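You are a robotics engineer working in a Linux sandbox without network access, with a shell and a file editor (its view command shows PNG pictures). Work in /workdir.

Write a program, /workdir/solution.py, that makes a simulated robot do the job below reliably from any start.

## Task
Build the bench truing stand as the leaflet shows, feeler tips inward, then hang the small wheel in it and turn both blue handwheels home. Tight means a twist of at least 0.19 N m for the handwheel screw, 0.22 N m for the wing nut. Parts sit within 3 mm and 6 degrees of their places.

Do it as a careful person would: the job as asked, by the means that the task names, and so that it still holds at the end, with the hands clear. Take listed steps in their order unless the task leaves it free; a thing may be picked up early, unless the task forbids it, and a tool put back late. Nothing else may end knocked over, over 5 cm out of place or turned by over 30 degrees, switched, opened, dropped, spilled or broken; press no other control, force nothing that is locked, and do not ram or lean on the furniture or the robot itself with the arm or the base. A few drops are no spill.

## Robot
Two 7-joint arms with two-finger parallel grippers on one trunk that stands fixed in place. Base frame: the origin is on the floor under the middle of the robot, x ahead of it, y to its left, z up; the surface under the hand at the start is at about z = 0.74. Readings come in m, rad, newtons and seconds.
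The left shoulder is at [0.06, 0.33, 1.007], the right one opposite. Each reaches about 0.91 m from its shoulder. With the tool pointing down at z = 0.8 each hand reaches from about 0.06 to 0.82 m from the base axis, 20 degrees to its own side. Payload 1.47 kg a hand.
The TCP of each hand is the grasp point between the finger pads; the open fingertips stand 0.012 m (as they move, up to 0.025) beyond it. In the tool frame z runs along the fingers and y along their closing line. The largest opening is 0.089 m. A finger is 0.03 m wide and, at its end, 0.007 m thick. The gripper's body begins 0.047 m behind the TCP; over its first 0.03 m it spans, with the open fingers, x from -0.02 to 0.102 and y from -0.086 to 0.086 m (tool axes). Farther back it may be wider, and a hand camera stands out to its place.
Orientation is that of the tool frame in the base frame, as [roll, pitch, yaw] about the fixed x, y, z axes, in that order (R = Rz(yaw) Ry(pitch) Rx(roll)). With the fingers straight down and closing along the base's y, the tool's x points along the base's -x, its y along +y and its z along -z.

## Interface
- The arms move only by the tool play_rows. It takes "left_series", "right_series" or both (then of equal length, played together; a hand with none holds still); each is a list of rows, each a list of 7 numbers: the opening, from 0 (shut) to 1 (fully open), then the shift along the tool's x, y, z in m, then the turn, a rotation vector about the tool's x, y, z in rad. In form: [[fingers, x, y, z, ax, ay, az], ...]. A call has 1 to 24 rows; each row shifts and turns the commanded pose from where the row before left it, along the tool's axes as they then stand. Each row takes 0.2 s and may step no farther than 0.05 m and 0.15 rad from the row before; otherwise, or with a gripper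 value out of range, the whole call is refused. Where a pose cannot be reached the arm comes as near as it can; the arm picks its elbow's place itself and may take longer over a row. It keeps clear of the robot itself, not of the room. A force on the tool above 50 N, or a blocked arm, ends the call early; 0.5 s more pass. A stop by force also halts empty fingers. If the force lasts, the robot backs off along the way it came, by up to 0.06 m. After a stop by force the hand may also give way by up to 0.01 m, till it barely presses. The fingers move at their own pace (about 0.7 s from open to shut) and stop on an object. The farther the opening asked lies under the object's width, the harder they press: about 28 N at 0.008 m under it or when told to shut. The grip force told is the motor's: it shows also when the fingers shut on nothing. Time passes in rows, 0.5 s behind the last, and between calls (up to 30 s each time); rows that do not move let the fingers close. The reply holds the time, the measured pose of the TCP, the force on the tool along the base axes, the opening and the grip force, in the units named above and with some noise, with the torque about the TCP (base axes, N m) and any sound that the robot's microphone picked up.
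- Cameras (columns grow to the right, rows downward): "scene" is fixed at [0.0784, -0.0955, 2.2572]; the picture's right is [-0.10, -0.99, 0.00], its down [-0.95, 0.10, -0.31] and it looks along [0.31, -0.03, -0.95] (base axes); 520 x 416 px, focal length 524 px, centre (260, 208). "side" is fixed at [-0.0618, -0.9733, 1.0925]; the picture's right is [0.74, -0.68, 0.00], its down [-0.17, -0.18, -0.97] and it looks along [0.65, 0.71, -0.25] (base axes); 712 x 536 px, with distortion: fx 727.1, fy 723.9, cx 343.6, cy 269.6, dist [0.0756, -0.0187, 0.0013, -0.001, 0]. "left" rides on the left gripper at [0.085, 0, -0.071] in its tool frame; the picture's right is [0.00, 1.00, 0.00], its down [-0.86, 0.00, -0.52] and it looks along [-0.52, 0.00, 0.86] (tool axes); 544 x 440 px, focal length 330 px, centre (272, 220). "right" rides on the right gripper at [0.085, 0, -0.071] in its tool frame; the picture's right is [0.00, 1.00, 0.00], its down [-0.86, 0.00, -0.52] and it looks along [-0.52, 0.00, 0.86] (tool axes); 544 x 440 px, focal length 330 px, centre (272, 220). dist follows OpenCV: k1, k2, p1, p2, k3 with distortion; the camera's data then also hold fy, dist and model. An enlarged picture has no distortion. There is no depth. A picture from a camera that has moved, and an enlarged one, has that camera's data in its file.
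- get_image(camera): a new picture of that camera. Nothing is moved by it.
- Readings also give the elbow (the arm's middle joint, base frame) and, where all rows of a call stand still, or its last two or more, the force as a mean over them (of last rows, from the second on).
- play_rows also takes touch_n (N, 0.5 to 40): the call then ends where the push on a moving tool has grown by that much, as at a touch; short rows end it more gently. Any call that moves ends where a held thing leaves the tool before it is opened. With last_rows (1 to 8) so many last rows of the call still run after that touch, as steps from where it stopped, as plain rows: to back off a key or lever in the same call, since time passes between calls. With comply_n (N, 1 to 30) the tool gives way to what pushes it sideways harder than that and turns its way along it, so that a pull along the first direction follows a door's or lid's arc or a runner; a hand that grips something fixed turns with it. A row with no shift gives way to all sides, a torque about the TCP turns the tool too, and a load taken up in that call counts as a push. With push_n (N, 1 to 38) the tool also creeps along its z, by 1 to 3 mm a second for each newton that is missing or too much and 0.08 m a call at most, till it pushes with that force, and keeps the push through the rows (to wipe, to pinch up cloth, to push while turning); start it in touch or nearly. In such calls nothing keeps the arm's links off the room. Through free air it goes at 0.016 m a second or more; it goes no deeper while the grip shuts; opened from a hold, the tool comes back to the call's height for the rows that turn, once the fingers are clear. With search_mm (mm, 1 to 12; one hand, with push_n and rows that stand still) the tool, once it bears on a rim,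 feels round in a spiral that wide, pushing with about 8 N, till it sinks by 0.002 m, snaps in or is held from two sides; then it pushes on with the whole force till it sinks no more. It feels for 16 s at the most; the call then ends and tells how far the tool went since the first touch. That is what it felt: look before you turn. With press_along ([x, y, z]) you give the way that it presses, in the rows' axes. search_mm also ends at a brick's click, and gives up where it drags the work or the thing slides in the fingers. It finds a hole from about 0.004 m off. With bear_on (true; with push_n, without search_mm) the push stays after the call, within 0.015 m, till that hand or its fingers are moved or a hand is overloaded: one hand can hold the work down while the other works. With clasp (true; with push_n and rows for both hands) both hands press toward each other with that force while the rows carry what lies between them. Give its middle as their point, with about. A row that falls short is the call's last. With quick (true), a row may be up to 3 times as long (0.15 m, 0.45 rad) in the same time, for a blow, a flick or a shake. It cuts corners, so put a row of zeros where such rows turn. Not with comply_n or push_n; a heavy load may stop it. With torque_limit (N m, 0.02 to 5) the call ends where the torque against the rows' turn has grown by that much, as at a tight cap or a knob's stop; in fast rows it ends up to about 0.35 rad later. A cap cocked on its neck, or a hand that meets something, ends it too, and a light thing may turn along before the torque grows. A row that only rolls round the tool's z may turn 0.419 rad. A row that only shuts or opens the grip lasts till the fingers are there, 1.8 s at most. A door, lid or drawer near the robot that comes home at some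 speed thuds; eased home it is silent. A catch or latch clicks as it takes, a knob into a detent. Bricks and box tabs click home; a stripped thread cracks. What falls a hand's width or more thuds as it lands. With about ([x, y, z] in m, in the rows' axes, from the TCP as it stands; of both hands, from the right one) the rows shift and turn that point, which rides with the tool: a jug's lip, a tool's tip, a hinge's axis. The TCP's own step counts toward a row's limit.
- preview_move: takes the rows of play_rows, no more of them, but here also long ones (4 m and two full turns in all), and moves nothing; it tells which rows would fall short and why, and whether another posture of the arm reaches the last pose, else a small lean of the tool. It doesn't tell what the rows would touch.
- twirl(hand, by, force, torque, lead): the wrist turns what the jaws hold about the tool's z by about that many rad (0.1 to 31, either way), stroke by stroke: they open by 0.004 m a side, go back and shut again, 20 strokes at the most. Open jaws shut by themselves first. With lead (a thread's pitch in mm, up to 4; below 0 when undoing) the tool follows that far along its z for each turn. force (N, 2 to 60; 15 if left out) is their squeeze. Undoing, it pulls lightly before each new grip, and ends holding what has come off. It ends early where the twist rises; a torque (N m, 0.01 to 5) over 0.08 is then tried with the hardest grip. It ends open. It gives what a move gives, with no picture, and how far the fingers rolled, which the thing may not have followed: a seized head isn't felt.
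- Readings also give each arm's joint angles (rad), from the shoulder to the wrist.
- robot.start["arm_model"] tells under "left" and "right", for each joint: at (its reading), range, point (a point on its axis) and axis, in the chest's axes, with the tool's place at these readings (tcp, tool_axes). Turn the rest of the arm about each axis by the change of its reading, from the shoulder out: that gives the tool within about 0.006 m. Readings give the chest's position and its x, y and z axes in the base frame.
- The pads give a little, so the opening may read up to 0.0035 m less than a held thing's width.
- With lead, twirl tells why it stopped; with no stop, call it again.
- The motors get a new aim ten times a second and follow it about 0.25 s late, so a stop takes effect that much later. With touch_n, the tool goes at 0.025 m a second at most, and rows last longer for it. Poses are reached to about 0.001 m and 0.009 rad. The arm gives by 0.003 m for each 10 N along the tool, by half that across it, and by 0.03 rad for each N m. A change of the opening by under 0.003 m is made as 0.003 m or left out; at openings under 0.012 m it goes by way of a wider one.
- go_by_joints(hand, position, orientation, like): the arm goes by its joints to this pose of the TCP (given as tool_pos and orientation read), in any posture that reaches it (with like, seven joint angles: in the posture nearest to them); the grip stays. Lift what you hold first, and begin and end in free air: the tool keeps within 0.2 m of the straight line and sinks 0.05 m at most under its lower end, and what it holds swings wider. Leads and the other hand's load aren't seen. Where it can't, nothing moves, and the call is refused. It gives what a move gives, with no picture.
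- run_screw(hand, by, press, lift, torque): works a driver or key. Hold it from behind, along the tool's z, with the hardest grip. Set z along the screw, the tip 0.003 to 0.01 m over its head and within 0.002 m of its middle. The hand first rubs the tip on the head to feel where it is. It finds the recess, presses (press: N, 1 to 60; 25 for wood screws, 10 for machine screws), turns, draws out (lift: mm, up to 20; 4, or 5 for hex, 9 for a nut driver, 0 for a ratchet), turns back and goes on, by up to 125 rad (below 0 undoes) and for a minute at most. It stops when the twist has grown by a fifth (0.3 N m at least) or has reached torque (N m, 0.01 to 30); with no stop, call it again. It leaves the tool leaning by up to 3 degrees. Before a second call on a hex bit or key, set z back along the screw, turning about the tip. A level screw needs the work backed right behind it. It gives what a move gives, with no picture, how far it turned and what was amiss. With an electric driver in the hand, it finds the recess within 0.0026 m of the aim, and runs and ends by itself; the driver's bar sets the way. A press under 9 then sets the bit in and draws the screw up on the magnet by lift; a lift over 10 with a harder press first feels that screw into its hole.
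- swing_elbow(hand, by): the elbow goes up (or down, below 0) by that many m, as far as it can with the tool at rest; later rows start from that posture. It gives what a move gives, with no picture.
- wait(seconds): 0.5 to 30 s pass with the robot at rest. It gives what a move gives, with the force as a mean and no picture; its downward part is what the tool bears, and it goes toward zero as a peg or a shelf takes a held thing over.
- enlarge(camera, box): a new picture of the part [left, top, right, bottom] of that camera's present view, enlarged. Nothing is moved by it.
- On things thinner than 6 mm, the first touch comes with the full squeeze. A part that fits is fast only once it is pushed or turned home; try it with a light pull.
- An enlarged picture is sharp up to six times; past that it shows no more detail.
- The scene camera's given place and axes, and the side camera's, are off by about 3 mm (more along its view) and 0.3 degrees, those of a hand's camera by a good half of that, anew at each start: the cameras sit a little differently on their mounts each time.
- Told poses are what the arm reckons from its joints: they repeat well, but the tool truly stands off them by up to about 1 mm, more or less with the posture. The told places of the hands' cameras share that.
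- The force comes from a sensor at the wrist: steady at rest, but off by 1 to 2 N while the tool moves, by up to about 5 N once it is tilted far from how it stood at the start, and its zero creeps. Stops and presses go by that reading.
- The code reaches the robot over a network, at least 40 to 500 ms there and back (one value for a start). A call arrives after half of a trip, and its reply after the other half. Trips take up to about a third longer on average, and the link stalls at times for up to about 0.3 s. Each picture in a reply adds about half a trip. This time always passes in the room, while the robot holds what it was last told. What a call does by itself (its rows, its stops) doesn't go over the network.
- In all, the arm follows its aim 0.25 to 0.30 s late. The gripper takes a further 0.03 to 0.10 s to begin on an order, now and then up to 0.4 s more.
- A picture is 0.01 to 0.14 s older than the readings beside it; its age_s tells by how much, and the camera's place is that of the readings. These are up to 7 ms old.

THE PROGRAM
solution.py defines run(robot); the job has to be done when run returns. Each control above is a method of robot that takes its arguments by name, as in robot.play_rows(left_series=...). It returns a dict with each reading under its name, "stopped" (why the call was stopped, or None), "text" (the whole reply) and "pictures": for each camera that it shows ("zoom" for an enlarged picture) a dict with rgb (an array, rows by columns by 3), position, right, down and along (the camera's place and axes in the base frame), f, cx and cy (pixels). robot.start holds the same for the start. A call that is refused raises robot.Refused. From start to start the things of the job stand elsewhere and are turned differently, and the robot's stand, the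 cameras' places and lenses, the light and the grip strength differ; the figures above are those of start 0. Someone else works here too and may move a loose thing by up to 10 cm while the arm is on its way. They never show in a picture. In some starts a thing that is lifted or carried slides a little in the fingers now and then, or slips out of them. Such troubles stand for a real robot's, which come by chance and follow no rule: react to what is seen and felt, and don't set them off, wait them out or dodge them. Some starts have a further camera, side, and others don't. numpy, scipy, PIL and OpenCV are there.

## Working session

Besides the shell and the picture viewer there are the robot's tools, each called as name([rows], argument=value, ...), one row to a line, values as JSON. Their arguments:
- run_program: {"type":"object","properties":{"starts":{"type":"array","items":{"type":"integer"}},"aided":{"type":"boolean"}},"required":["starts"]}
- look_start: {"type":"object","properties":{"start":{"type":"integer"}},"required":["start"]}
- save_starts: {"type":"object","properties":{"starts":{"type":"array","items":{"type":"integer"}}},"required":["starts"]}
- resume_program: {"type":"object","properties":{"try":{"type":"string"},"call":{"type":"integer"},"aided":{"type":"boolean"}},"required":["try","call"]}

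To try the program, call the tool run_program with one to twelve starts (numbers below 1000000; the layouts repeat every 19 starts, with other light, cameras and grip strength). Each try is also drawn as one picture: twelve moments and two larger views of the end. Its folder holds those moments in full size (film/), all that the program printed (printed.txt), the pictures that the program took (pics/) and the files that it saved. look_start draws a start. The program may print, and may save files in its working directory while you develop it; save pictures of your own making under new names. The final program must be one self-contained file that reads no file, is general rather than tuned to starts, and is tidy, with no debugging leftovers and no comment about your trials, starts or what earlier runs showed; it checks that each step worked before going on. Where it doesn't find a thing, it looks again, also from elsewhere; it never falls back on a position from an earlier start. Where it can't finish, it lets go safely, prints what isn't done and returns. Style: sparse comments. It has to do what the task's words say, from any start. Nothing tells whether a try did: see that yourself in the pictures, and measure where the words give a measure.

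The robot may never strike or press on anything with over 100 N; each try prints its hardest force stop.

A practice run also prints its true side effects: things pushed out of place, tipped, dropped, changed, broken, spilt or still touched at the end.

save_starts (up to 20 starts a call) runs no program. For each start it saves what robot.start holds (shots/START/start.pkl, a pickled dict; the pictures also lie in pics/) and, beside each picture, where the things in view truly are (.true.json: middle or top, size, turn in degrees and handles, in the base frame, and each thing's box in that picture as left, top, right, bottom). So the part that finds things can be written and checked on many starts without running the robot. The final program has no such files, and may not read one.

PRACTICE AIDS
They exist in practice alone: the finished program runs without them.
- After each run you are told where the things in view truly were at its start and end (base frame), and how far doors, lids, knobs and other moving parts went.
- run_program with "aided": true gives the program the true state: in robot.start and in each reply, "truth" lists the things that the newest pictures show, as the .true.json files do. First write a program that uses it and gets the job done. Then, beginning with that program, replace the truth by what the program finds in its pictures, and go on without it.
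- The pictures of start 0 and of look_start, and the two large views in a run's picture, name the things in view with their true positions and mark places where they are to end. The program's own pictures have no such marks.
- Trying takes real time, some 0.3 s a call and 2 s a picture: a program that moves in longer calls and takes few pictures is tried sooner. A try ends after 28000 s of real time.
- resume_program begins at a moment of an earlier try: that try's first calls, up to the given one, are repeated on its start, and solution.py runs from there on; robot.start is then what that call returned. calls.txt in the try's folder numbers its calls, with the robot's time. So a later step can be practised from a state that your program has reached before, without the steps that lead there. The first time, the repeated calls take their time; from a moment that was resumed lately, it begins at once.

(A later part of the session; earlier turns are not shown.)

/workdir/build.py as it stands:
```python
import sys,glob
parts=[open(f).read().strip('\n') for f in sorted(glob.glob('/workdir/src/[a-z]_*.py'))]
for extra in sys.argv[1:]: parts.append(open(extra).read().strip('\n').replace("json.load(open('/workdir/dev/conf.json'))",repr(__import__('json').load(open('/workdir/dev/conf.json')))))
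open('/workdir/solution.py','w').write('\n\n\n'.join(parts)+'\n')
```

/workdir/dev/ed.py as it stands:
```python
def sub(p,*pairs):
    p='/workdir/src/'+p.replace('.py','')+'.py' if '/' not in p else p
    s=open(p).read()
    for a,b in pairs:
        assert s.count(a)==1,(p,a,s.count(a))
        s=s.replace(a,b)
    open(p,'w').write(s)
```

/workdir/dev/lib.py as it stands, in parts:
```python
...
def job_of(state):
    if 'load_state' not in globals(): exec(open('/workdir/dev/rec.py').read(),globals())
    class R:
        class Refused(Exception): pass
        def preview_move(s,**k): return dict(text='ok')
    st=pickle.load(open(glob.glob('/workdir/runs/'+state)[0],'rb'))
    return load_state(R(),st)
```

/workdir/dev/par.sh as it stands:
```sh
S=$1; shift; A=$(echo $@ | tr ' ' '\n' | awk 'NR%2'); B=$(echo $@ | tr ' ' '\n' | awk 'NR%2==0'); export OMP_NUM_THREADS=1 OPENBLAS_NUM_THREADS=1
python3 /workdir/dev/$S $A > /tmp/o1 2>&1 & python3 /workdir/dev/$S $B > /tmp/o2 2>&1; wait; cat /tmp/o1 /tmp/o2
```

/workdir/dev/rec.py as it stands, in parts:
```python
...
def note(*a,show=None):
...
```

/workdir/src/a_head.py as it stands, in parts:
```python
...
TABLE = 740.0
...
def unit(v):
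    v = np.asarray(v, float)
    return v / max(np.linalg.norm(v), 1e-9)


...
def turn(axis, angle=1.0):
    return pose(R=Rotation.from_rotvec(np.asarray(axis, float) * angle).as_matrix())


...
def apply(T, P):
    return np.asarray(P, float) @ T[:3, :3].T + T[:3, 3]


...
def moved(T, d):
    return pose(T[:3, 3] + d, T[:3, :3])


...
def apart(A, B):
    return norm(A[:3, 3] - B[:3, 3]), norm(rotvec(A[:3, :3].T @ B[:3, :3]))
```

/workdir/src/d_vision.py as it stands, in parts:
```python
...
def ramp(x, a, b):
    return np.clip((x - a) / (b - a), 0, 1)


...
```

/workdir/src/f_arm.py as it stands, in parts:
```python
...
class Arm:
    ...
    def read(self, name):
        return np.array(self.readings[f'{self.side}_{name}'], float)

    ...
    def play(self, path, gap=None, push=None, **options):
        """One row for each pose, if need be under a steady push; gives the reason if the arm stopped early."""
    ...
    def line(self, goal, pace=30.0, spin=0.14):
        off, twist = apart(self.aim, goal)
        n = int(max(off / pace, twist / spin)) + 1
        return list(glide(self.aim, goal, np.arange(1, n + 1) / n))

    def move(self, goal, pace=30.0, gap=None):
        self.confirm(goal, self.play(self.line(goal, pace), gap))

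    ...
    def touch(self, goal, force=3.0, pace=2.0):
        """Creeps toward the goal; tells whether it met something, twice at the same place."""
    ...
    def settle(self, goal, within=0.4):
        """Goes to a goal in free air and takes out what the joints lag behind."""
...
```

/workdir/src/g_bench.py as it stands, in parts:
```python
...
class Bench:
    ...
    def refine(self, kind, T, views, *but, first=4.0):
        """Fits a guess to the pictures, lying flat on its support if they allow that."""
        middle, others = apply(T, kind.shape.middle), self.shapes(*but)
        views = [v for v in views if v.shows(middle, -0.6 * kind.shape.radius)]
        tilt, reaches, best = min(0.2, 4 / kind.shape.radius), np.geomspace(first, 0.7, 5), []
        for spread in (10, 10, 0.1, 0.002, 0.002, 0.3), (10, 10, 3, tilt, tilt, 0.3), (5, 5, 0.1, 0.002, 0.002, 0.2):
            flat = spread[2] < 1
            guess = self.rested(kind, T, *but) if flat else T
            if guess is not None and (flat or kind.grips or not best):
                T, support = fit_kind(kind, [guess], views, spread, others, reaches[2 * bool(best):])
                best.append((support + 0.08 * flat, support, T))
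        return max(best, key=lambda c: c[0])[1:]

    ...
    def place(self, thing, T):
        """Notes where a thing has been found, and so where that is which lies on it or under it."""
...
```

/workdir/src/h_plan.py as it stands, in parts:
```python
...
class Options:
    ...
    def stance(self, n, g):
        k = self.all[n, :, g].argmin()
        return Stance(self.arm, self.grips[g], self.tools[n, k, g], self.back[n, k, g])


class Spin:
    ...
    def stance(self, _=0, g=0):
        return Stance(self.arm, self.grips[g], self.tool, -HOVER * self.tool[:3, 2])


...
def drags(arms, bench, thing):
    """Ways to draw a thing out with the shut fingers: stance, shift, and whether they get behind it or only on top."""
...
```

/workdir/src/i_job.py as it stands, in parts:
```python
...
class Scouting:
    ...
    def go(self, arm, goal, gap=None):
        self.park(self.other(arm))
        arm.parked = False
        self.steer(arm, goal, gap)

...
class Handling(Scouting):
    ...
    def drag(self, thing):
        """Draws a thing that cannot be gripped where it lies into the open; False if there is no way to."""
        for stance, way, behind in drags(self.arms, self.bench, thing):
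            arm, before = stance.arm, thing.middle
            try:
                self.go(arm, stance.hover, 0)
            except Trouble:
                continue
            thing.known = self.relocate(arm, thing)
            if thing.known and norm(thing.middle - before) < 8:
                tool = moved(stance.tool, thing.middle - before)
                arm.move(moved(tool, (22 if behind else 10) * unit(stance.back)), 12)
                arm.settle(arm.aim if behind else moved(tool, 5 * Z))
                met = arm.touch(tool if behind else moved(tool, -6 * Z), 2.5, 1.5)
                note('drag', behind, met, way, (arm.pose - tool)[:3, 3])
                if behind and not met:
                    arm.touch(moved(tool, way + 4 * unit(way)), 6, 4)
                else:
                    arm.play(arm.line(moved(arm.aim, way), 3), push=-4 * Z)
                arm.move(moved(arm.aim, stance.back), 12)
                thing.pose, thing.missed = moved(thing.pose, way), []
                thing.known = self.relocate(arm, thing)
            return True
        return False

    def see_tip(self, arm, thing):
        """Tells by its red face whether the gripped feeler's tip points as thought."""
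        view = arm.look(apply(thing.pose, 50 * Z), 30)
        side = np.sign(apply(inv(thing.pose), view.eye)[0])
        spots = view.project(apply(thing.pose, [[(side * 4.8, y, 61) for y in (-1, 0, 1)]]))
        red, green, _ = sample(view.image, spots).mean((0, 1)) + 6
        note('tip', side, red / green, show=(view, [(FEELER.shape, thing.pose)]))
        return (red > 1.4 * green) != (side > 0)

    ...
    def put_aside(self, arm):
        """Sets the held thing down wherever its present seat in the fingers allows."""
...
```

```bash
cd /workdir && grep -h "drag\|RESULT\|TROUBLE\|seek" runs/040_start86/log.txt runs/040_start46/log.txt | cut -c1-150
```

```text
[25 62s] drag False True [ 0. 55.  0.] [ 0.79 -0.21 -0.99]
[28 68s] RESULT True [ 534. -320.  748.] [-1. 56. -4.]
[35 75s] drag False True [ 12.5  -21.65   0.  ] [ 0.13 -0.14  1.21]
[38 79s] RESULT True [ 534. -264.  744.] [ 12. -23.   4.]
[48 95s] drag True False [-25.   0.   0.] [-0.46  0.63 -0.42]
[51 99s] RESULT True [ 817. -288.  748.] [-25.   2.  -1.]
[60 116s] drag True False [-12.5  -21.65   0.  ] [ 0.13  0.32 -0.31]
[63 120s] RESULT True [ 792. -286.  747.] [-13. -21.  -0.]
[71 132s] drag True False [ -0. -25.   0.] [ 0.45  0.49 -0.32]
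[74 136s] RESULT True [ 784. -363.  748.] [  4. -13.  -0.]
[81 146s] drag True False [ -0. -55.   0.] [-0.34  0.51 -0.5 ]
[84 151s] RESULT True [ 788. -376.  748.] [ -1. -43.  -0.]
[39 87s] RESULT True [ 686. -362.  748.] [-0. -0. -0.]
[47 132s] drag True False [ 0. 55.  0.] [ 0.03 -0.12  0.45]
[50 138s] RESULT True [ 686. -362.  748.] [-16.  30.  -0.]
[58 152s] drag True False [-55.   0.   0.] [-0.32  0.09 -0.17]
[61 158s] RESULT True [ 456. -345.  748.] [-33.  -6.  -5.]
[65 167s] RESULT True [ 423. -351.  743.] [ 0.  7. -5.]
[73 181s] drag True False [25.  0.  0.] [-0.1   0.3  -0.66]
[76 186s] RESULT True [ 352. -467.  748.] [21.  1. -0.]
[80 195s] drag True False [21.65 12.5   0.  ] [-0.05  0.07 -0.55]
[83 199s] RESULT True [ 373. -466.  748.] [18.  7.  0.]
```

```bash
cd /workdir && ./lg 040:46 15 70 150 | cut -c1-250; ./mm 3 0.7 040_start46/ov_002* 040_start46/ov_003* 040_start46/ov_006[15]*
```

```text
15 pegs (0.9 0.9 0.9 0 0 0); stock () 751.98 (('bas' 409 41 763) ('lea' 627 50 873) ('tra' 556 -383 754) ('gau' 316 -371 751) ('upr' 521 317 823) ('upr' 550 -232 823) ('fee' 489 -; 
19 relocate wing nut 0.20 (-0.2 1.1 -0) 4.60; searched 0.20 (-0.2 1.1 -0); 
39 review base 0.86 (); review tray 0.84 (); review gauge bar 0.68 (); review upright 0.68 (); review upright 0.72 (); review wheel 0.66 (); review handwheel 0.56 [((276 -220 773))]; review handwheel 0.66 (); review wing nut 0.00 [((686 -362 748))]; 
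42 relocate wing nut 0.59 (-0.1 0.4 -0.1) 0.59; 
47 drag True False (0 55 0) (0 -0.1 0.5); 
50 relocate wing nut 0.04 (0.5 -0.9 0.1) 1.24; searched 0.53 (-16.2 -23.9 0); RESULT True (686 -362 748) (-16 30 -0); 
53 relocate wing nut 0.50 (-0.4 0.2 -0) 0.12; 
58 drag True False (-55 0 0) (-0.3 0.1 -0.2); 
61 relocate wing nut 0.01 (1.6 -2.6 0) 5.13; searched 0.46 (29.6 -16.7 1.6); RESULT True (456 -345 748) (-33 -6 -5); 
65 relocate wing nut 0.42 (0.9 4.8 -9.9) 28.15; RESULT True (423 -351 743) (0 7 -5); 
68 relocate wing nut 0.44 (-0.3 -0.3 -0) 0.66; 
['ov_0061_relocate.png', 'ov_0061_searched.png', 'ov_0065_relocate.png']
```

View /tmp/m.png

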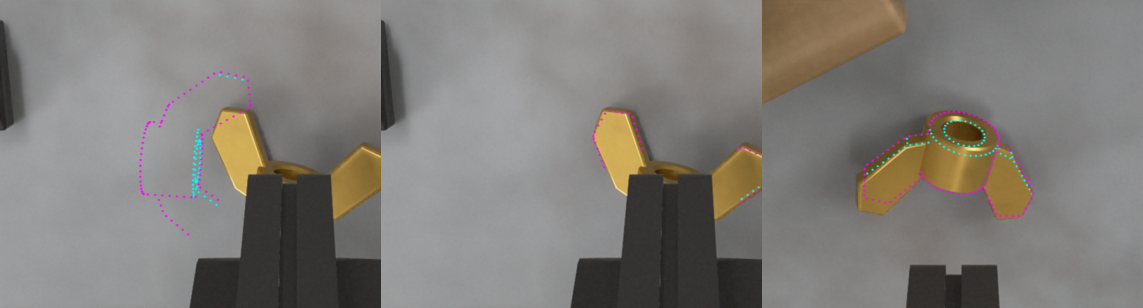

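```bash
cd /workdir/dev && python3 - <<'E'
from ed import sub
import re
s=open('/workdir/src/i_job.py').read()
a=s.index("        for stance, way, behind in drags("); b=s.index("    def see_tip")
s=s[:a]+'''        for stance, way, behind in drags(self.arms, self.bench, thing):
            arm, tool = stance.arm, stance.tool
            try:
                self.go(arm, stance.hover, 0)
            except Trouble:
                continue
            arm.touch(moved(tool, 20 * unit(stance.back)), 6, 5)
            arm.settle(arm.aim)
            met = arm.touch(tool if behind else moved(tool, -6 * Z), 2.5, 1.5)
            note('drag', behind, met, way, (arm.pose - tool)[:3, 3])
            if behind and not met:
                arm.touch(moved(tool, way + 4 * unit(way)), 6, 4)
            elif apart(arm.pose, tool)[0] < 12:
                arm.play(arm.line(moved(arm.aim, way), 3), push=-4 * Z)
            arm.move(moved(arm.aim, stance.back), 12)
            thing.pose, thing.missed, thing.known = moved(thing.pose, way), [], False
            return True
        return False

'''+s[b:]
open('/workdir/src/i_job.py','w').write(s)
sub('g_bench',
('''                best.append((support + 0.08 * flat, support, T))
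''','''                support -= 0.3 * ramp(apply(T, kind.shape.corners)[:, 2].min(), TABLE - 3, TABLE - 12)
                best.append((support + 0.08 * flat, support, T))
'''))
E
grep -n "known" ../src/i_job.py | head -40
```

```text
130:            if thing in [arm.held for arm in self.arms] or thing.known and kind.shape.radius < 38:
132:            support, T = bench.refine(kind, thing.pose, views, thing) if thing.known else (0.0, None)
159:            if thing.known:
177:        thing.known = self.relocate(arm, thing)
181:        if not thing.known or not as_planned or arm.clearance(tool[None], arm.opening, fixed)[0] < 0:
253:            thing.pose, thing.missed, thing.known = moved(thing.pose, way), [], False
351:        thing.known = self.relocate(arm, thing)
396:            bench.things[-1].known = False
398:            if not thing.known:
408:            thing.known = False
538:        thing.pose, thing.seat, thing.known = bench.base.pose @ seat, None, True
556:        site.thing.seat, site.thing.known, site.thing = None, False, None
```

```bash
cd /workdir/dev && cat > t_tmp.py <<'E'
from t_trav import *
job=job_of('039_start90/state_trouble_84*'); b=job.bench
arm=[a for a in job.arms if a.held][0]
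job.set_down=lambda th,put,place: print('set',place[:3,3],put.tool[:3,3])
job.put_aside(arm)
arm.grip=turn(Y,1.0)@arm.grip; job.put_aside(arm)
E
python3 t_tmp.py; bash par.sh t_trav.py 039_start86 039_start90 037_start46 038_start61; cd ..; echo '{}' > dev/conf.json; python3 build.py dev/rec.py; python3 -c "import solution"
```

```text
set [344.93 140.3  759.92] [325.54 151.01 786.79]
set [296.98 -98.84 759.92] [ 308.42 -117.82  786.79]
86 up:L3 up:R4 ga:R0 wa:R5 wa:R2 wa:R0 wi:R3L0 wi:R28R0 wi:R28L0 fe:R4 fe:R4 wh:L3 ha:L8s1 ha:R10s1 | n 57 hops 119 t 214 cpu 15 max 0.7 [[-1.0, 10.0], [-1.0, 14.0]]
     {'upr': [97, 102], 'gau': [121], 'was': [134, 76, 79], 'win': [121, 112, 114, 148, 119, 91], 'fee': [101, 139], 'whe': [283]}
46 up:L1 up:R4 ga:R0 wa:R4 wa:R0 wa:R0 wi:R49L3R0 wi:R28L0 wi:R29L0 fe:R4 fe:R5 wh:L3 ha:R10s1 ha:L10s2 | n 63 hops 148 t 264 cpu 22 max 1.0 [[-0.0, 7.0], [-0.0, 4.0]]
     {'upr': [106, 110], 'gau': [131], 'was': [238, 115, 153], 'win': [75, 101, 116, 107, 110, 152, 105], 'fee': [159, 118], 'whe': [378]}
90 up:L1 up:R4 ga:R0 wa:R1 wa:R0 wa:R1 wi:R49L3R0 wi:R21R3L0 wi:R3L0 fe:R4 fe:R4 wh:L3 ha:R10s2 ha:L10s2 | n 65 hops 152 t 273 cpu 20 max 1.5 [[-1.0, 6.0], [-1.0, 7.0]]
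     {'upr': [89, 101], 'gau': [118], 'was': [246, 136, 86], 'win': [128, 114, 113, 154, 99, 81, 117, 91], 'fee': [100, 82], 'whe': [386]}
61 up:L3 up:R4 ga:R1 wa:L6 wa:L4 wa:R1 wi:L41L3L0 wi:R2L3L0 wi:R29R0 fe:L5 fe:R4 wh:L3 ha:L6s1 ha:L10s3 | n 65 hops 143 t 257 cpu 16 max 0.8 [[-2.0, 10.0], [-0.0, 19.0]]
     {'upr': [117, 107], 'gau': [124], 'was': [176, 77, 114], 'win': [86, 95, 157, 133, 162, 106, 156, 97], 'fee': [113, 113], 'whe': [332]}
```

run_program(starts=[95,97,100,102,103,104,106,107,108,109,111,113])

```text
start 95: the program ran to its end; ended at 1251 s after 692 calls; force stops 0; side effects: none; picture: runs/041_start95/film.png
truly, at the start (base frame, m): stand base middle [0.55, -0.122, 0.762], turned -86.0 degrees; stand upright middle [0.651, -0.384, 0.823], turned -11.0 degrees; stand upright middle [0.713, 0.159, 0.823], turned -5.0 degrees; stud washer middle [0.715, -0.467, 0.759], turned -90.0 degrees; stud washer middle [0.66, -0.467, 0.759], turned -90.0 degrees; stud washer middle [0.605, -0.467, 0.759], turned -90.0 degrees; gauge bar middle [0.434, -0.578, 0.751], turned 152.0 degrees; rim feeler middle [0.541, -0.523, 0.785], turned 0.0 degrees; rim feeler middle [0.541, -0.467, 0.785], turned 0.0 degrees; small spoked wheel middle [0.72, 0.303, 0.858], turned 157.0 degrees; wing nut middle [0.556, -0.397, 0.748], turned 100.0 degrees; wing nut middle [0.777, -0.415, 0.748], turned -34.0 degrees; wing nut middle [0.674, -0.585, 0.748], turned 49.0 degrees; handwheel screw middle [0.449, -0.411, 0.773], turned -169.0 degrees; handwheel screw middle [0.532, 0.197, 0.773], turned -15.0 degrees; screw cradle middle [0.536, 0.203, 0.758], turned 68.0 degrees
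truly, at the end (base frame, m): stand base middle [0.55, -0.122, 0.762], turned -86.0 degrees; stand upright middle [0.618, -0.227, 0.849], turned 100.0 degrees; stand upright middle [0.602, -0.009, 0.849], turned -91.0 degrees; stud washer middle [0.47, -0.128, 0.773], turned -72.0 degrees; stud washer middle [0.621, -0.267, 0.773], turned 18.0 degrees; stud washer middle [0.599, 0.031, 0.773], turned -117.0 degrees; gauge bar middle [0.509, -0.125, 0.777], turned -86.0 degrees; rim feeler middle [0.552, -0.15, 0.807], turned -86.0 degrees; rim feeler middle [0.549, -0.094, 0.807], turned 94.0 degrees; small spoked wheel middle [0.609, -0.117, 0.916], turned 4.0 degrees; wing nut middle [0.6, 0.032, 0.785], turned 119.0 degrees; wing nut middle [0.621, -0.267, 0.785], turned 23.0 degrees; wing nut middle [0.47, -0.128, 0.785], turned 14.0 degrees; handwheel screw middle [0.616, -0.205, 0.916], turned 4.0 degrees; handwheel screw middle [0.604, -0.03, 0.916], turned -176.0 degrees; screw cradle middle [0.449, -0.418, 0.758], turned -87.0 degrees
truly, parts that move: light switch rocker turns from -7 (shut) to 7 (open) degrees: 7 at the start, 7 to 7 on the way, 7 at the end

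start 97: the program ran to its end; ended at 1455 s after 757 calls; force stops 0; side effects: none; picture: runs/041_start97/film.png
truly, at the start (base frame, m): stand base middle [0.497, 0.088, 0.762], turned -91.0 degrees; stand upright middle [0.591, -0.186, 0.823], turned 10.0 degrees; stand upright middle [0.547, 0.35, 0.823], turned 17.0 degrees; stud washer middle [0.665, -0.267, 0.759], turned -90.0 degrees; stud washer middle [0.61, -0.267, 0.759], turned -90.0 degrees; stud washer middle [0.555, -0.267, 0.759], turned -90.0 degrees; gauge bar middle [0.469, -0.439, 0.751], turned 32.0 degrees; rim feeler middle [0.491, -0.323, 0.785], turned 0.0 degrees; rim feeler middle [0.491, -0.267, 0.785], turned 0.0 degrees; small spoked wheel middle [0.628, 0.497, 0.858], turned -176.0 degrees; wing nut middle [0.69, -0.163, 0.748], turned 73.0 degrees; wing nut middle [0.725, -0.324, 0.748], turned 124.0 degrees; wing nut middle [0.336, -0.246, 0.748], turned 86.0 degrees; handwheel screw middle [0.403, -0.234, 0.773], turned 178.0 degrees; handwheel screw middle [0.392, 0.353, 0.773], turned 21.0 degrees; screw cradle middle [0.401, -0.241, 0.758], turned -99.0 degrees
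truly, at the end (base frame, m): stand base middle [0.496, 0.088, 0.762], turned -91.0 degrees; stand upright middle [0.555, -0.022, 0.849], turned 88.0 degrees; stand upright middle [0.558, 0.196, 0.849], turned -90.0 degrees; stud washer middle [0.416, 0.09, 0.773], turned -78.0 degrees; stud washer middle [0.554, -0.062, 0.773], turned -136.0 degrees; stud washer middle [0.558, 0.237, 0.773], turned -60.0 degrees; gauge bar middle [0.454, 0.088, 0.777], turned -92.0 degrees; rim feeler middle [0.495, 0.058, 0.807], turned -92.0 degrees; rim feeler middle [0.497, 0.115, 0.807], turned 88.0 degrees; small spoked wheel middle [0.557, 0.087, 0.916], turned 179.0 degrees; wing nut middle [0.558, 0.237, 0.785], turned 116.0 degrees; wing nut middle [0.416, 0.089, 0.785], turned -78.0 degrees; wing nut middle [0.554, -0.063, 0.785], turned -156.0 degrees; handwheel screw middle [0.556, -0.001, 0.916], turned 0.0 degrees; handwheel screw middle [0.558, 0.175, 0.916], turned 180.0 degrees; screw cradle middle [0.391, 0.36, 0.758], turned 104.0 degrees

start 100: the program ran to its end; ended at 1771 s after 969 calls; force stops 0; side effects: none; picture: runs/041_start100/film.png
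truly, at the start (base frame, m): stand base middle [0.419, 0.001, 0.762], turned -85.0 degrees; stand upright middle [0.546, -0.3, 0.823], turned 2.0 degrees; stand upright middle [0.658, 0.243, 0.823], turned 1.0 degrees; stud washer middle [0.615, -0.367, 0.759], turned -90.0 degrees; stud washer middle [0.56, -0.367, 0.759], turned -90.0 degrees; stud washer middle [0.505, -0.367, 0.759], turned -90.0 degrees; gauge bar middle [0.337, -0.418, 0.751], turned 73.0 degrees; rim feeler middle [0.441, -0.423, 0.785], turned 0.0 degrees; rim feeler middle [0.441, -0.367, 0.785], turned 0.0 degrees; small spoked wheel middle [0.537, 0.407, 0.858], turned -157.0 degrees; wing nut middle [0.432, -0.493, 0.748], turned 69.0 degrees; wing nut middle [0.425, -0.27, 0.748], turned 79.0 degrees; wing nut middle [0.687, -0.314, 0.748], turned -165.0 degrees; handwheel screw middle [0.331, -0.269, 0.773], turned 167.0 degrees; handwheel screw middle [0.361, 0.269, 0.773], turned 5.0 degrees; leaflet middle [0.672, -0.009, 0.873], turned -92.0 degrees
truly, at the end (base frame, m): stand base middle [0.419, 0.001, 0.762], turned -85.0 degrees; stand upright middle [0.488, -0.103, 0.849], turned 94.0 degrees; stand upright middle [0.47, 0.115, 0.849], turned -91.0 degrees; stud washer middle [0.34, -0.006, 0.773], turned 155.0 degrees; stud washer middle [0.491, -0.143, 0.773], turned 108.0 degrees; stud washer middle [0.467, 0.155, 0.773], turned -175.0 degrees; gauge bar middle [0.376, -0.002, 0.777], turned -85.0 degrees; rim feeler middle [0.421, -0.026, 0.807], turned -85.0 degrees; rim feeler middle [0.416, 0.029, 0.807], turned 95.0 degrees; small spoked wheel middle [0.478, 0.006, 0.916], turned 5.0 degrees; wing nut middle [0.339, -0.005, 0.785], turned -155.0 degrees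; wing nut middle [0.466, 0.156, 0.785], turned 133.0 degrees; wing nut middle [0.491, -0.143, 0.785], turned 32.0 degrees; handwheel screw middle [0.486, -0.082, 0.916], turned 5.0 degrees; handwheel screw middle [0.472, 0.094, 0.916], turned -175.0 degrees; wheel chock middle [0.537, 0.407, 0.761], turned -68.0 degrees

start 102: the program ran to its end; ended at 1429 s after 737 calls; force stops 0; side effects: none; picture: runs/041_start102/film.png
truly, at the start (base frame, m): stand base middle [0.442, -0.053, 0.762], turned -90.0 degrees; stand upright middle [0.549, -0.324, 0.823], turned -4.0 degrees; stand upright middle [0.54, 0.243, 0.823], turned 3.0 degrees; stud washer middle [0.612, -0.449, 0.759], turned -100.0 degrees; stud washer middle [0.558, -0.44, 0.759], turned -100.0 degrees; stud washer middle [0.504, -0.43, 0.759], turned -100.0 degrees; gauge bar middle [0.325, -0.517, 0.751], turned -9.0 degrees; rim feeler middle [0.431, -0.474, 0.785], turned -10.0 degrees; rim feeler middle [0.441, -0.418, 0.785], turned -10.0 degrees; small spoked wheel middle [0.563, 0.372, 0.858], turned -162.0 degrees; wing nut middle [0.685, -0.504, 0.748], turned -20.0 degrees; wing nut middle [0.449, -0.291, 0.748], turned -69.0 degrees; wing nut middle [0.711, -0.45, 0.748], turned 11.0 degrees; handwheel screw middle [0.342, -0.379, 0.773], turned -151.0 degrees; handwheel screw middle [0.352, 0.21, 0.773], turned -1.0 degrees; leaflet middle [0.673, -0.05, 0.873], turned -90.0 degrees
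truly, at the end (base frame, m): stand base middle [0.442, -0.054, 0.762], turned -90.0 degrees; stand upright middle [0.502, -0.164, 0.849], turned 92.0 degrees; stand upright middle [0.502, 0.056, 0.849], turned -90.0 degrees; stud washer middle [0.361, -0.054, 0.773], turned -138.0 degrees; stud washer middle [0.502, -0.203, 0.773], turned -135.0 degrees; stud washer middle [0.502, 0.096, 0.773], turned -136.0 degrees; gauge bar middle [0.4, -0.054, 0.777], turned -90.0 degrees; rim feeler middle [0.442, -0.083, 0.807], turned -91.0 degrees; rim feeler middle [0.442, -0.026, 0.807], turned 90.0 degrees; small spoked wheel middle [0.501, -0.052, 0.916], turned 0.0 degrees; wing nut middle [0.362, -0.054, 0.785], turned -153.0 degrees; wing nut middle [0.502, 0.096, 0.785], turned 120.0 degrees; wing nut middle [0.502, -0.204, 0.785], turned 27.0 degrees; handwheel screw middle [0.502, -0.142, 0.916], turned 0.0 degrees; handwheel screw middle [0.502, 0.035, 0.916], turned -180.0 degrees; screw cradle middle [0.345, -0.385, 0.758], turned -68.0 degrees

start 103: the program ran to its end; ended at 1536 s after 841 calls; force stops 0; side effects: none; picture: runs/041_start103/film.png
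truly, at the start (base frame, m): stand base middle [0.409, 0.041, 0.762], turned -90.0 degrees; stand upright middle [0.55, -0.232, 0.823], turned 11.0 degrees; stand upright middle [0.521, 0.317, 0.823], turned -6.0 degrees; stud washer middle [0.619, -0.319, 0.759], turned -63.0 degrees; stud washer middle [0.57, -0.344, 0.759], turned -63.0 degrees; stud washer middle [0.521, -0.369, 0.759], turned -63.0 degrees; gauge bar middle [0.316, -0.371, 0.751], turned 1.0 degrees; rim feeler middle [0.49, -0.449, 0.785], turned 27.0 degrees; rim feeler middle [0.465, -0.399, 0.785], turned 27.0 degrees; small spoked wheel middle [0.478, 0.469, 0.858], turned 147.0 degrees; wing nut middle [0.457, -0.345, 0.748], turned 80.0 degrees; wing nut middle [0.687, -0.362, 0.748], turned -78.0 degrees; wing nut middle [0.353, -0.468, 0.748], turned 6.0 degrees; handwheel screw middle [0.276, -0.221, 0.773], turned 168.0 degrees; handwheel screw middle [0.288, 0.32, 0.773], turned 28.0 degrees; screw cradle middle [0.273, -0.227, 0.758], turned -110.0 degrees
truly, at the end (base frame, m): stand base middle [0.409, 0.041, 0.762], turned -90.0 degrees; stand upright middle [0.469, -0.068, 0.849], turned 93.0 degrees; stand upright middle [0.469, 0.15, 0.849], turned -96.0 degrees; stud washer middle [0.469, 0.191, 0.773], turned -15.0 degrees; stud washer middle [0.47, -0.109, 0.773], turned 104.0 degrees; stud washer middle [0.329, 0.041, 0.773], turned -152.0 degrees; gauge bar middle [0.367, 0.041, 0.777], turned -90.0 degrees; rim feeler middle [0.409, 0.012, 0.807], turned -90.0 degrees; rim feeler middle [0.409, 0.069, 0.807], turned 90.0 degrees; small spoked wheel middle [0.47, 0.041, 0.916], turned 180.0 degrees; wing nut middle [0.469, 0.191, 0.785], turned 130.0 degrees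; wing nut middle [0.469, -0.109, 0.785], turned -169.0 degrees; wing nut middle [0.329, 0.041, 0.785], turned -150.0 degrees; handwheel screw middle [0.469, -0.047, 0.916], turned 0.0 degrees; handwheel screw middle [0.469, 0.129, 0.916], turned -179.0 degrees; wheel chock middle [0.478, 0.468, 0.761], turned -123.0 degrees

start 104: the program ran to its end; ended at 1347 s after 697 calls; force stops 0; side effects: none; picture: runs/041_start104/film.png
truly, at the start (base frame, m): stand base middle [0.523, 0.107, 0.762], turned -89.0 degrees; stand upright middle [0.544, -0.141, 0.823], turned 7.0 degrees; stand upright middle [0.613, 0.351, 0.823], turned 4.0 degrees; stud washer middle [0.665, -0.267, 0.759], turned -90.0 degrees; stud washer middle [0.61, -0.267, 0.759], turned -90.0 degrees; stud washer middle [0.555, -0.267, 0.759], turned -90.0 degrees; gauge bar middle [0.388, -0.345, 0.751], turned -108.0 degrees; rim feeler middle [0.491, -0.323, 0.785], turned 0.0 degrees; rim feeler middle [0.491, -0.267, 0.785], turned 0.0 degrees; small spoked wheel middle [0.62, 0.472, 0.858], turned 170.0 degrees; wing nut middle [0.505, -0.381, 0.748], turned 8.0 degrees; wing nut middle [0.731, -0.201, 0.748], turned -88.0 degrees; wing nut middle [0.587, -0.213, 0.748], turned -178.0 degrees; handwheel screw middle [0.369, -0.199, 0.773], turned -163.0 degrees; handwheel screw middle [0.395, 0.375, 0.773], turned 3.0 degrees; screw cradle middle [0.37, -0.206, 0.758], turned -81.0 degrees
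truly, at the end (base frame, m): stand base middle [0.523, 0.107, 0.762], turned -90.0 degrees; stand upright middle [0.585, -0.002, 0.849], turned 89.0 degrees; stand upright middle [0.583, 0.217, 0.849], turned -90.0 degrees; stud washer middle [0.444, 0.107, 0.773], turned 179.0 degrees; stud washer middle [0.582, 0.257, 0.773], turned -105.0 degrees; stud washer middle [0.584, -0.042, 0.773], turned -90.0 degrees; gauge bar middle [0.481, 0.107, 0.777], turned -90.0 degrees; rim feeler middle [0.523, 0.079, 0.807], turned -90.0 degrees; rim feeler middle [0.523, 0.136, 0.807], turned 90.0 degrees; small spoked wheel middle [0.583, 0.108, 0.916], turned 0.0 degrees; wing nut middle [0.443, 0.107, 0.785], turned 112.0 degrees; wing nut middle [0.585, -0.042, 0.785], turned -142.0 degrees; wing nut middle [0.582, 0.258, 0.785], turned 107.0 degrees; handwheel screw middle [0.585, 0.019, 0.916], turned 1.0 degrees; handwheel screw middle [0.583, 0.196, 0.916], turned -179.0 degrees; screw cradle middle [0.397, 0.381, 0.758], turned 85.0 degrees

start 106: the program ran to its end; ended at 1298 s after 662 calls; force stops 0; side effects: none; picture: runs/041_start106/film.png
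truly, at the start (base frame, m): stand base middle [0.449, 0.017, 0.762], turned -92.0 degrees; stand upright middle [0.549, -0.217, 0.823], turned -4.0 degrees; stand upright middle [0.5, 0.27, 0.823], turned 21.0 degrees; stud washer middle [0.586, -0.332, 0.759], turned -86.0 degrees; stud washer middle [0.531, -0.336, 0.759], turned -86.0 degrees; stud washer middle [0.476, -0.339, 0.759], turned -86.0 degrees; gauge bar middle [0.318, -0.402, 0.751], turned -1.0 degrees; rim feeler middle [0.416, -0.399, 0.785], turned 4.0 degrees; rim feeler middle [0.412, -0.343, 0.785], turned 4.0 degrees; small spoked wheel middle [0.555, 0.456, 0.858], turned -148.0 degrees; wing nut middle [0.528, -0.471, 0.748], turned -157.0 degrees; wing nut middle [0.443, -0.225, 0.748], turned 179.0 degrees; wing nut middle [0.651, -0.252, 0.748], turned -116.0 degrees; handwheel screw middle [0.307, -0.238, 0.773], turned -169.0 degrees; handwheel screw middle [0.327, 0.291, 0.773], turned 14.0 degrees; screw cradle middle [0.306, -0.245, 0.758], turned -87.0 degrees
truly, at the end (base frame, m): stand base middle [0.449, 0.017, 0.762], turned -92.0 degrees; stand upright middle [0.506, -0.095, 0.849], turned 88.0 degrees; stand upright middle [0.514, 0.124, 0.849], turned -91.0 degrees; stud washer middle [0.369, 0.02, 0.773], turned 87.0 degrees; stud washer middle [0.515, 0.164, 0.773], turned -48.0 degrees; stud washer middle [0.504, -0.135, 0.773], turned 26.0 degrees; gauge bar middle [0.408, 0.019, 0.777], turned -92.0 degrees; rim feeler middle [0.448, -0.011, 0.807], turned -92.0 degrees; rim feeler middle [0.451, 0.046, 0.807], turned 88.0 degrees; small spoked wheel middle [0.509, 0.015, 0.916], turned -2.0 degrees; wing nut middle [0.369, 0.02, 0.785], turned -68.0 degrees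; wing nut middle [0.515, 0.164, 0.785], turned -74.0 degrees; wing nut middle [0.504, -0.135, 0.785], turned 18.0 degrees; handwheel screw middle [0.507, -0.074, 0.916], turned -2.0 degrees; handwheel screw middle [0.513, 0.103, 0.916], turned 178.0 degrees; screw cradle middle [0.326, 0.298, 0.758], turned 96.0 degrees

start 107: the program ran to its end; ended at 1470 s after 714 calls; force stops 0; side effects: none; picture: runs/041_start107/film.png
truly, at the start (base frame, m): stand base middle [0.559, 0.017, 0.762], turned -90.0 degrees; stand upright middle [0.664, -0.213, 0.823], turned 2.0 degrees; stand upright middle [0.603, 0.256, 0.823], turned -10.0 degrees; stud washer middle [0.715, -0.317, 0.759], turned -90.0 degrees; stud washer middle [0.66, -0.317, 0.759], turned -90.0 degrees; stud washer middle [0.605, -0.317, 0.759], turned -90.0 degrees; gauge bar middle [0.434, -0.448, 0.751], turned -13.0 degrees; rim feeler middle [0.541, -0.373, 0.785], turned 0.0 degrees; rim feeler middle [0.541, -0.317, 0.785], turned 0.0 degrees; small spoked wheel middle [0.628, 0.468, 0.858], turned -152.0 degrees; wing nut middle [0.692, -0.44, 0.748], turned 43.0 degrees; wing nut middle [0.812, -0.34, 0.748], turned -85.0 degrees; wing nut middle [0.6, -0.273, 0.748], turned -149.0 degrees; handwheel screw middle [0.435, -0.271, 0.773], turned 151.0 degrees; handwheel screw middle [0.445, 0.282, 0.773], turned -16.0 degrees; leaflet middle [0.799, 0.04, 0.873], turned -90.0 degrees
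truly, at the end (base frame, m): stand base middle [0.559, 0.017, 0.762], turned -90.0 degrees; stand upright middle [0.618, -0.092, 0.849], turned 89.0 degrees; stand upright middle [0.619, 0.126, 0.849], turned -92.0 degrees; stud washer middle [0.479, 0.018, 0.773], turned 179.0 degrees; stud washer middle [0.618, -0.133, 0.773], turned 30.0 degrees; stud washer middle [0.619, 0.167, 0.773], turned 45.0 degrees; gauge bar middle [0.517, 0.017, 0.777], turned -90.0 degrees; rim feeler middle [0.558, -0.012, 0.807], turned -90.0 degrees; rim feeler middle [0.559, 0.045, 0.807], turned 90.0 degrees; small spoked wheel middle [0.62, 0.017, 0.916], turned 180.0 degrees; wing nut middle [0.479, 0.018, 0.785], turned -146.0 degrees; wing nut middle [0.618, -0.133, 0.785], turned 34.0 degrees; wing nut middle [0.62, 0.167, 0.785], turned 117.0 degrees; handwheel screw middle [0.618, -0.071, 0.916], turned 0.0 degrees; handwheel screw middle [0.619, 0.105, 0.916], turned 180.0 degrees; screw cradle middle [0.449, 0.288, 0.758], turned 66.0 degrees

start 108: the program ran to its end; ended at 1499 s after 771 calls; force stops 0; side effects: none; picture: runs/041_start108/film.png
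truly, at the start (base frame, m): stand base middle [0.418, -0.009, 0.762], turned -79.0 degrees; stand upright middle [0.483, -0.256, 0.823], turned 0.0 degrees; stand upright middle [0.569, 0.237, 0.823], turned 1.0 degrees; stud washer middle [0.656, -0.359, 0.759], turned -82.0 degrees; stud washer middle [0.601, -0.368, 0.759], turned -82.0 degrees; stud washer middle [0.547, -0.376, 0.759], turned -82.0 degrees; gauge bar middle [0.346, -0.424, 0.751], turned 10.0 degrees; rim feeler middle [0.492, -0.44, 0.785], turned 8.0 degrees; rim feeler middle [0.484, -0.385, 0.785], turned 8.0 degrees; small spoked wheel middle [0.615, 0.358, 0.858], turned -169.0 degrees; wing nut middle [0.57, -0.511, 0.748], turned 98.0 degrees; wing nut middle [0.649, -0.278, 0.748], turned 77.0 degrees; wing nut middle [0.455, -0.508, 0.748], turned -5.0 degrees; handwheel screw middle [0.326, -0.286, 0.773], turned 178.0 degrees; handwheel screw middle [0.342, 0.263, 0.773], turned 32.0 degrees; wing nut board middle [0.576, -0.4, 0.754], turned -82.0 degrees
truly, at the end (base frame, m): stand base middle [0.418, -0.009, 0.762], turned -79.0 degrees; stand upright middle [0.497, -0.105, 0.849], turned 105.0 degrees; stand upright middle [0.457, 0.109, 0.849], turned -113.0 degrees; stud washer middle [0.34, -0.023, 0.773], turned -4.0 degrees; stud washer middle [0.505, -0.145, 0.773], turned -109.0 degrees; stud washer middle [0.459, 0.134, 0.773], turned 168.0 degrees; gauge bar middle [0.377, -0.016, 0.777], turned -79.0 degrees; rim feeler middle [0.424, -0.036, 0.807], turned -79.0 degrees; rim feeler middle [0.413, 0.019, 0.807], turned 101.0 degrees; small spoked wheel middle [0.476, 0.002, 0.916], turned 11.0 degrees; wing nut middle [0.339, -0.024, 0.785], turned -151.0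 degrees; wing nut middle [0.449, 0.15, 0.785], turned 33.0 degrees; wing nut middle [0.505, -0.145, 0.785], turned -150.0 degrees; handwheel screw middle [0.493, -0.084, 0.916], turned 11.0 degrees; handwheel screw middle [0.46, 0.089, 0.916], turned -170.0 degrees; screw cradle middle [0.324, -0.292, 0.758], turned -100.0 degrees

start 109: the program ran to its end; ended at 1643 s after 821 calls; force stops 0; side effects: none; picture: runs/041_start109/film.png
truly, at the start (base frame, m): stand base middle [0.381, 0.015, 0.762], turned -89.0 degrees; stand upright middle [0.515, -0.26, 0.823], turned 4.0 degrees; stand upright middle [0.499, 0.273, 0.823], turned -15.0 degrees; stud washer middle [0.565, -0.367, 0.759], turned -90.0 degrees; stud washer middle [0.51, -0.367, 0.759], turned -90.0 degrees; stud washer middle [0.455, -0.367, 0.759], turned -90.0 degrees; gauge bar middle [0.301, -0.462, 0.751], turned 3.0 degrees; rim feeler middle [0.391, -0.423, 0.785], turned 0.0 degrees; rim feeler middle [0.391, -0.367, 0.785], turned 0.0 degrees; small spoked wheel middle [0.49, 0.395, 0.858], turned 173.0 degrees; wing nut middle [0.463, -0.308, 0.748], turned 8.0 degrees; wing nut middle [0.609, -0.263, 0.748], turned 87.0 degrees; wing nut middle [0.436, -0.502, 0.748], turned 143.0 degrees; handwheel screw middle [0.275, -0.307, 0.773], turned 167.0 degrees; handwheel screw middle [0.321, 0.298, 0.773], turned 23.0 degrees; leaflet middle [0.617, 0.008, 0.873], turned -90.0 degrees
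truly, at the end (base frame, m): stand base middle [0.381, 0.015, 0.762], turned -89.0 degrees; stand upright middle [0.443, -0.093, 0.849], turned 95.0 degrees; stand upright middle [0.44, 0.125, 0.849], turned -96.0 degrees; stud washer middle [0.302, 0.014, 0.773], turned -164.0 degrees; stud washer middle [0.444, -0.134, 0.773], turned 27.0 degrees; stud washer middle [0.44, 0.166, 0.773], turned -15.0 degrees; gauge bar middle [0.34, 0.015, 0.777], turned -89.0 degrees; rim feeler middle [0.382, -0.013, 0.807], turned -89.0 degrees; rim feeler middle [0.381, 0.044, 0.807], turned 92.0 degrees; small spoked wheel middle [0.442, 0.016, 0.916], turned -179.0 degrees; wing nut middle [0.443, -0.134, 0.785], turned 28.0 degrees; wing nut middle [0.439, 0.166, 0.785], turned -93.0 degrees; wing nut middle [0.301, 0.014, 0.785], turned 28.0 degrees; handwheel screw middle [0.442, -0.072, 0.916], turned 1.0 degrees; handwheel screw middle [0.44, 0.104, 0.916], turned 1.0 degrees; wheel chock middle [0.49, 0.395, 0.761], turned -98.0 degrees

start 111: the program ran to its end; ended at 1460 s after 759 calls; force stops 1, the hardest at 50 N; side effects: none; picture: runs/041_start111/film.png
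truly, at the start (base frame, m): stand base middle [0.425, 0.056, 0.762], turned -85.0 degrees; stand upright middle [0.479, -0.213, 0.823], turned -3.0 degrees; stand upright middle [0.537, 0.295, 0.823], turned 4.0 degrees; stud washer middle [0.624, -0.292, 0.759], turned -72.0 degrees; stud washer middle [0.572, -0.31, 0.759], turned -72.0 degrees; stud washer middle [0.519, -0.327, 0.759], turned -72.0 degrees; gauge bar middle [0.341, -0.411, 0.751], turned 14.0 degrees; rim feeler middle [0.477, -0.4, 0.785], turned 18.0 degrees; rim feeler middle [0.459, -0.347, 0.785], turned 18.0 degrees; small spoked wheel middle [0.641, 0.439, 0.858], turned 162.0 degrees; wing nut middle [0.589, -0.342, 0.758], turned 28.0 degrees; wing nut middle [0.642, -0.235, 0.748], turned -68.0 degrees; wing nut middle [0.713, -0.367, 0.748], turned -174.0 degrees; handwheel screw middle [0.355, -0.264, 0.773], turned -162.0 degrees; handwheel screw middle [0.391, 0.373, 0.773], turned -7.0 degrees; screw cradle middle [0.356, -0.271, 0.758], turned -80.0 degrees
truly, at the end (base frame, m): stand base middle [0.425, 0.056, 0.762], turned -86.0 degrees; stand upright middle [0.493, -0.048, 0.849], turned 98.0 degrees; stand upright middle [0.477, 0.17, 0.849], turned -86.0 degrees; stud washer middle [0.474, 0.21, 0.773], turned -177.0 degrees; stud washer middle [0.497, -0.089, 0.773], turned -116.0 degrees; stud washer middle [0.346, 0.049, 0.773], turned 20.0 degrees; gauge bar middle [0.384, 0.053, 0.777], turned -85.0 degrees; rim feeler middle [0.428, 0.028, 0.807], turned -85.0 degrees; rim feeler middle [0.423, 0.085, 0.807], turned 95.0 degrees; small spoked wheel middle [0.485, 0.061, 0.916], turned -176.0 degrees; wing nut middle [0.497, -0.089, 0.785], turned 33.0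 degrees; wing nut middle [0.473, 0.21, 0.785], turned -58.0 degrees; wing nut middle [0.345, 0.05, 0.785], turned -161.0 degrees; handwheel screw middle [0.491, -0.027, 0.916], turned 5.0 degrees; handwheel screw middle [0.479, 0.149, 0.916], turned -175.0 degrees; screw cradle middle [0.393, 0.379, 0.758], turned 76.0 degrees

start 113: the program ran to its end; ended at 1404 s after 738 calls; force stops 0; side effects: none; picture: runs/041_start113/film.png
truly, at the start (base frame, m): stand base middle [0.42, 0.073, 0.762], turned -90.0 degrees; stand upright middle [0.522, -0.182, 0.823], turned -13.0 degrees; stand upright middle [0.49, 0.339, 0.823], turned -11.0 degrees; stud washer middle [0.628, -0.263, 0.759], turned -91.0 degrees; stud washer middle [0.573, -0.263, 0.759], turned -91.0 degrees; stud washer middle [0.518, -0.262, 0.759], turned -91.0 degrees; gauge bar middle [0.334, -0.405, 0.751], turned 12.0 degrees; rim feeler middle [0.453, -0.317, 0.785], turned -1.0 degrees; rim feeler middle [0.454, -0.261, 0.785], turned -1.0 degrees; small spoked wheel middle [0.47, 0.524, 0.858], turned 177.0 degrees; wing nut middle [0.428, -0.387, 0.748], turned -161.0 degrees; wing nut middle [0.597, -0.412, 0.748], turned 67.0 degrees; wing nut middle [0.654, -0.408, 0.748], turned -21.0 degrees; handwheel screw middle [0.364, -0.233, 0.773], turned -162.0 degrees; handwheel screw middle [0.362, 0.379, 0.773], turned 39.0 degrees; leaflet middle [0.677, 0.096, 0.873], turned -90.0 degrees
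truly, at the end (base frame, m): stand base middle [0.42, 0.074, 0.762], turned -90.0 degrees; stand upright middle [0.481, -0.035, 0.849], turned 91.0 degrees; stand upright middle [0.48, 0.184, 0.849], turned -99.0 degrees; stud washer middle [0.34, 0.074, 0.773], turned -77.0 degrees; stud washer middle [0.481, -0.076, 0.773], turned -135.0 degrees; stud washer middle [0.48, 0.223, 0.773], turned -151.0 degrees; gauge bar middle [0.378, 0.074, 0.777], turned -90.0 degrees; rim feeler middle [0.42, 0.046, 0.807], turned -90.0 degrees; rim feeler middle [0.421, 0.102, 0.807], turned 90.0 degrees; small spoked wheel middle [0.481, 0.075, 0.916], turned 180.0 degrees; wing nut middle [0.48, 0.224, 0.785], turned -55.0 degrees; wing nut middle [0.48, -0.076, 0.785], turned 14.0 degrees; wing nut middle [0.34, 0.074, 0.785], turned 40.0 degrees; handwheel screw middle [0.481, -0.014, 0.916], turned 0.0 degrees; handwheel screw middle [0.48, 0.163, 0.916], turned -179.0 degrees; screw cradle middle [0.359, 0.385, 0.758], turned 122.0 degrees
```

```bash
cd /workdir; for r in runs/041_*; do echo "$(basename $r): $(grep -c TROUBLE $r/log.txt) troubles; $(grep -h TROUBLE $r/log.txt | sed 's/ [0-9]*s\] TROUBLE//; s/the //g' | cut -c1-70 | tr '\n' ';') drags $(grep -c '\] drag' $r/log.txt) thuds $(grep -c thud $r/log.txt)"; done; ./lg 041:108 100 260 120 | cut -c1-220
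```

```text
041_start100: 3 troubles; [562 feeler has left fingers;[690 feeler cannot be taken;[787 feeler has left fingers; drags 0 thuds 0
041_start102: 0 troubles;  drags 0 thuds 0
041_start103: 1 troubles; [173 washer has left fingers; drags 0 thuds 1
041_start104: 0 troubles;  drags 1 thuds 0
041_start106: 0 troubles;  drags 0 thuds 0
041_start107: 1 troubles; [230 wing nut has left fingers; drags 1 thuds 0
041_start108: 2 troubles; [274 wing nut has left fingers;[709 handwheel has left fingers; drags 0 thuds 0
041_start109: 2 troubles; [152 washer has left fingers;[191 washer has left fingers; drags 1 thuds 0
041_start111: 0 troubles;  drags 0 thuds 0
041_start113: 1 troubles; [309 wing nut has left fingers; drags 0 thuds 0
041_start95: 0 troubles;  drags 0 thuds 0
041_start97: 2 troubles; [200 wing nut has left fingers;[390 wing nut has left fingers; drags 0 thuds 0

100 in 10.54 (-1.2 0.2 10.5) (0.3 0 -2.9); 
104 wiggled 0.84 (-1.1 0.1 0.8) (0.3 0.2 -2.9); 
107 stand 0.79 (-1.6 0.1 -1.1) 0.02; mounted 0.73 0.57 0.00 (0.5 0.2 1.3) 0.15; === site 3; plan washer right 2 True; 
112 relocate washer 0.74 (0.4 -0.4 0) 0.01; 
118 gripped washer 23.20 (-0.6 0.4 -0.1) (0.3 -0.1 -0.2); 
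124 held 0.81 0.73 (-3.9 -0.1 -0.1) (0 -0.1 0); stand 0.58 (1.6 -0.5 -0.1) -0.30; aim (4.7 -2.8 1.5); 
126 held 0.73 0.65 (-0.3 0.1 -0) (-0 -0.1 -0); stand 0.54 (-0.6 0.1 -0.6) -0.04; aim (-0.3 -0 -0.4); 
132 in 5.00 (0 0.5 5) (0.5 0.1 0.4); 
135 wiggled 3.60 (0.1 0.5 3.6) (0.5 -0.5 0.2); 
138 stand 0.37 (0.2 0.2 -0.3) -0.14; mounted 0.74 2.53 0.00 (0.1 0.1 6.3) 1.81; 
146 tamped (0.2 -0.5 13.5) (0.2 0.1 0.8); 
150 stand 0.33 (-0.1 -0 -0.4) 0.21; mounted 0.69 1.07 0.00 (0.3 -1 2.5) 2.83; === site 4; plan washer right 2 True; 
155 relocate washer 0.70 (0.2 -0.5 0.1) 0.01; 
161 gripped washer 23.20 (-0.5 0.6 0.1) (0.6 0.1 -0.3); 
165 held 0.72 0.66 (-0.8 -0.1 0.1) (0 0.2 0); stand 0.60 (0.4 -0.3 -0.5) 0.16; aim (1 0.3 0.1); 
167 held 0.79 0.74 (-0.1 0 0) (-0 0.1 0); stand 0.49 (-0.6 -0.4 -0.6) -0.03; aim (-0.5 -0.3 -0); 
172 in -1.26 (-0.3 0.3 -1.3) (0.4 0.2 -0.3); 
175 stand 0.43 (-0.1 0.1 -0.6) 0.06; mounted 0.74 0.85 0.00 (0.7 0.8 1.8) 1.00; === site 5; plan washer right 0 True; 
179 relocate washer 0.74 (0.7 -0.1 0) 0.00; 
186 gripped washer 24.00 (0.7 -0 0.4) (0.4 -0.2 -0.2); 
191 held 0.71 0.62 (-0.6 -0.1 -0) (0.1 0 0); stand 0.84 (0.5 1.5 -0.5) 0.47; aim (0.9 1.1 0.1); 
193 held 0.82 0.74 (0.1 0 0.1) (0 0.1 0); stand 0.71 (0.3 -0.2 -0) -0.13; aim (0.4 -0.2 0.5); 
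199 in -1.81 (-0.7 -0.3 -1.8) (0.5 0 -0.2); 
202 stand 0.72 (-0.1 0.3 -0.4) -0.16; mounted 0.76 1.39 0.00 (1.7 -0.8 2.9) 1.22; === site 6; plan wing nut right 53 False; 
208 relocate wing nut 0.56 (0.2 -0.3 0) 1.16; 
217 gripped wing nut 34.40 (-0.2 0.4 -1.5) (0.6 -0.5 2.4); 
221 held 0.79 0.72 (-0.9 0.1 0) (-0.1 0 -0.5); 
225 set down True (-0 -0 0 0) (0.1 0.1 0.6) (0.8 -0.2 -0.2); 
228 relocate wing nut 0.64 (1 -2.1 0.1) 15.02; plan wing nut left 3 False; 
235 relocate wing nut 0.60 (-0.8 0.2 -0) 0.49; 
247 gripped wing nut 39.60 (-0.2 0.4 -1.5) (0.2 -0.2 0.5); 
252 held 1.01 0.93 (-0.2 0.1 0.1) (0.1 -0 -0.1); 
256 set down True (2.4 3.3 4.3 5.7) (-0.1 0.3 0.1) (0.4 0.2 0.3); 
259 relocate wing nut 0.52 (-1.5 -3.4 0) 1.64; plan wing nut right 0 True; 
```

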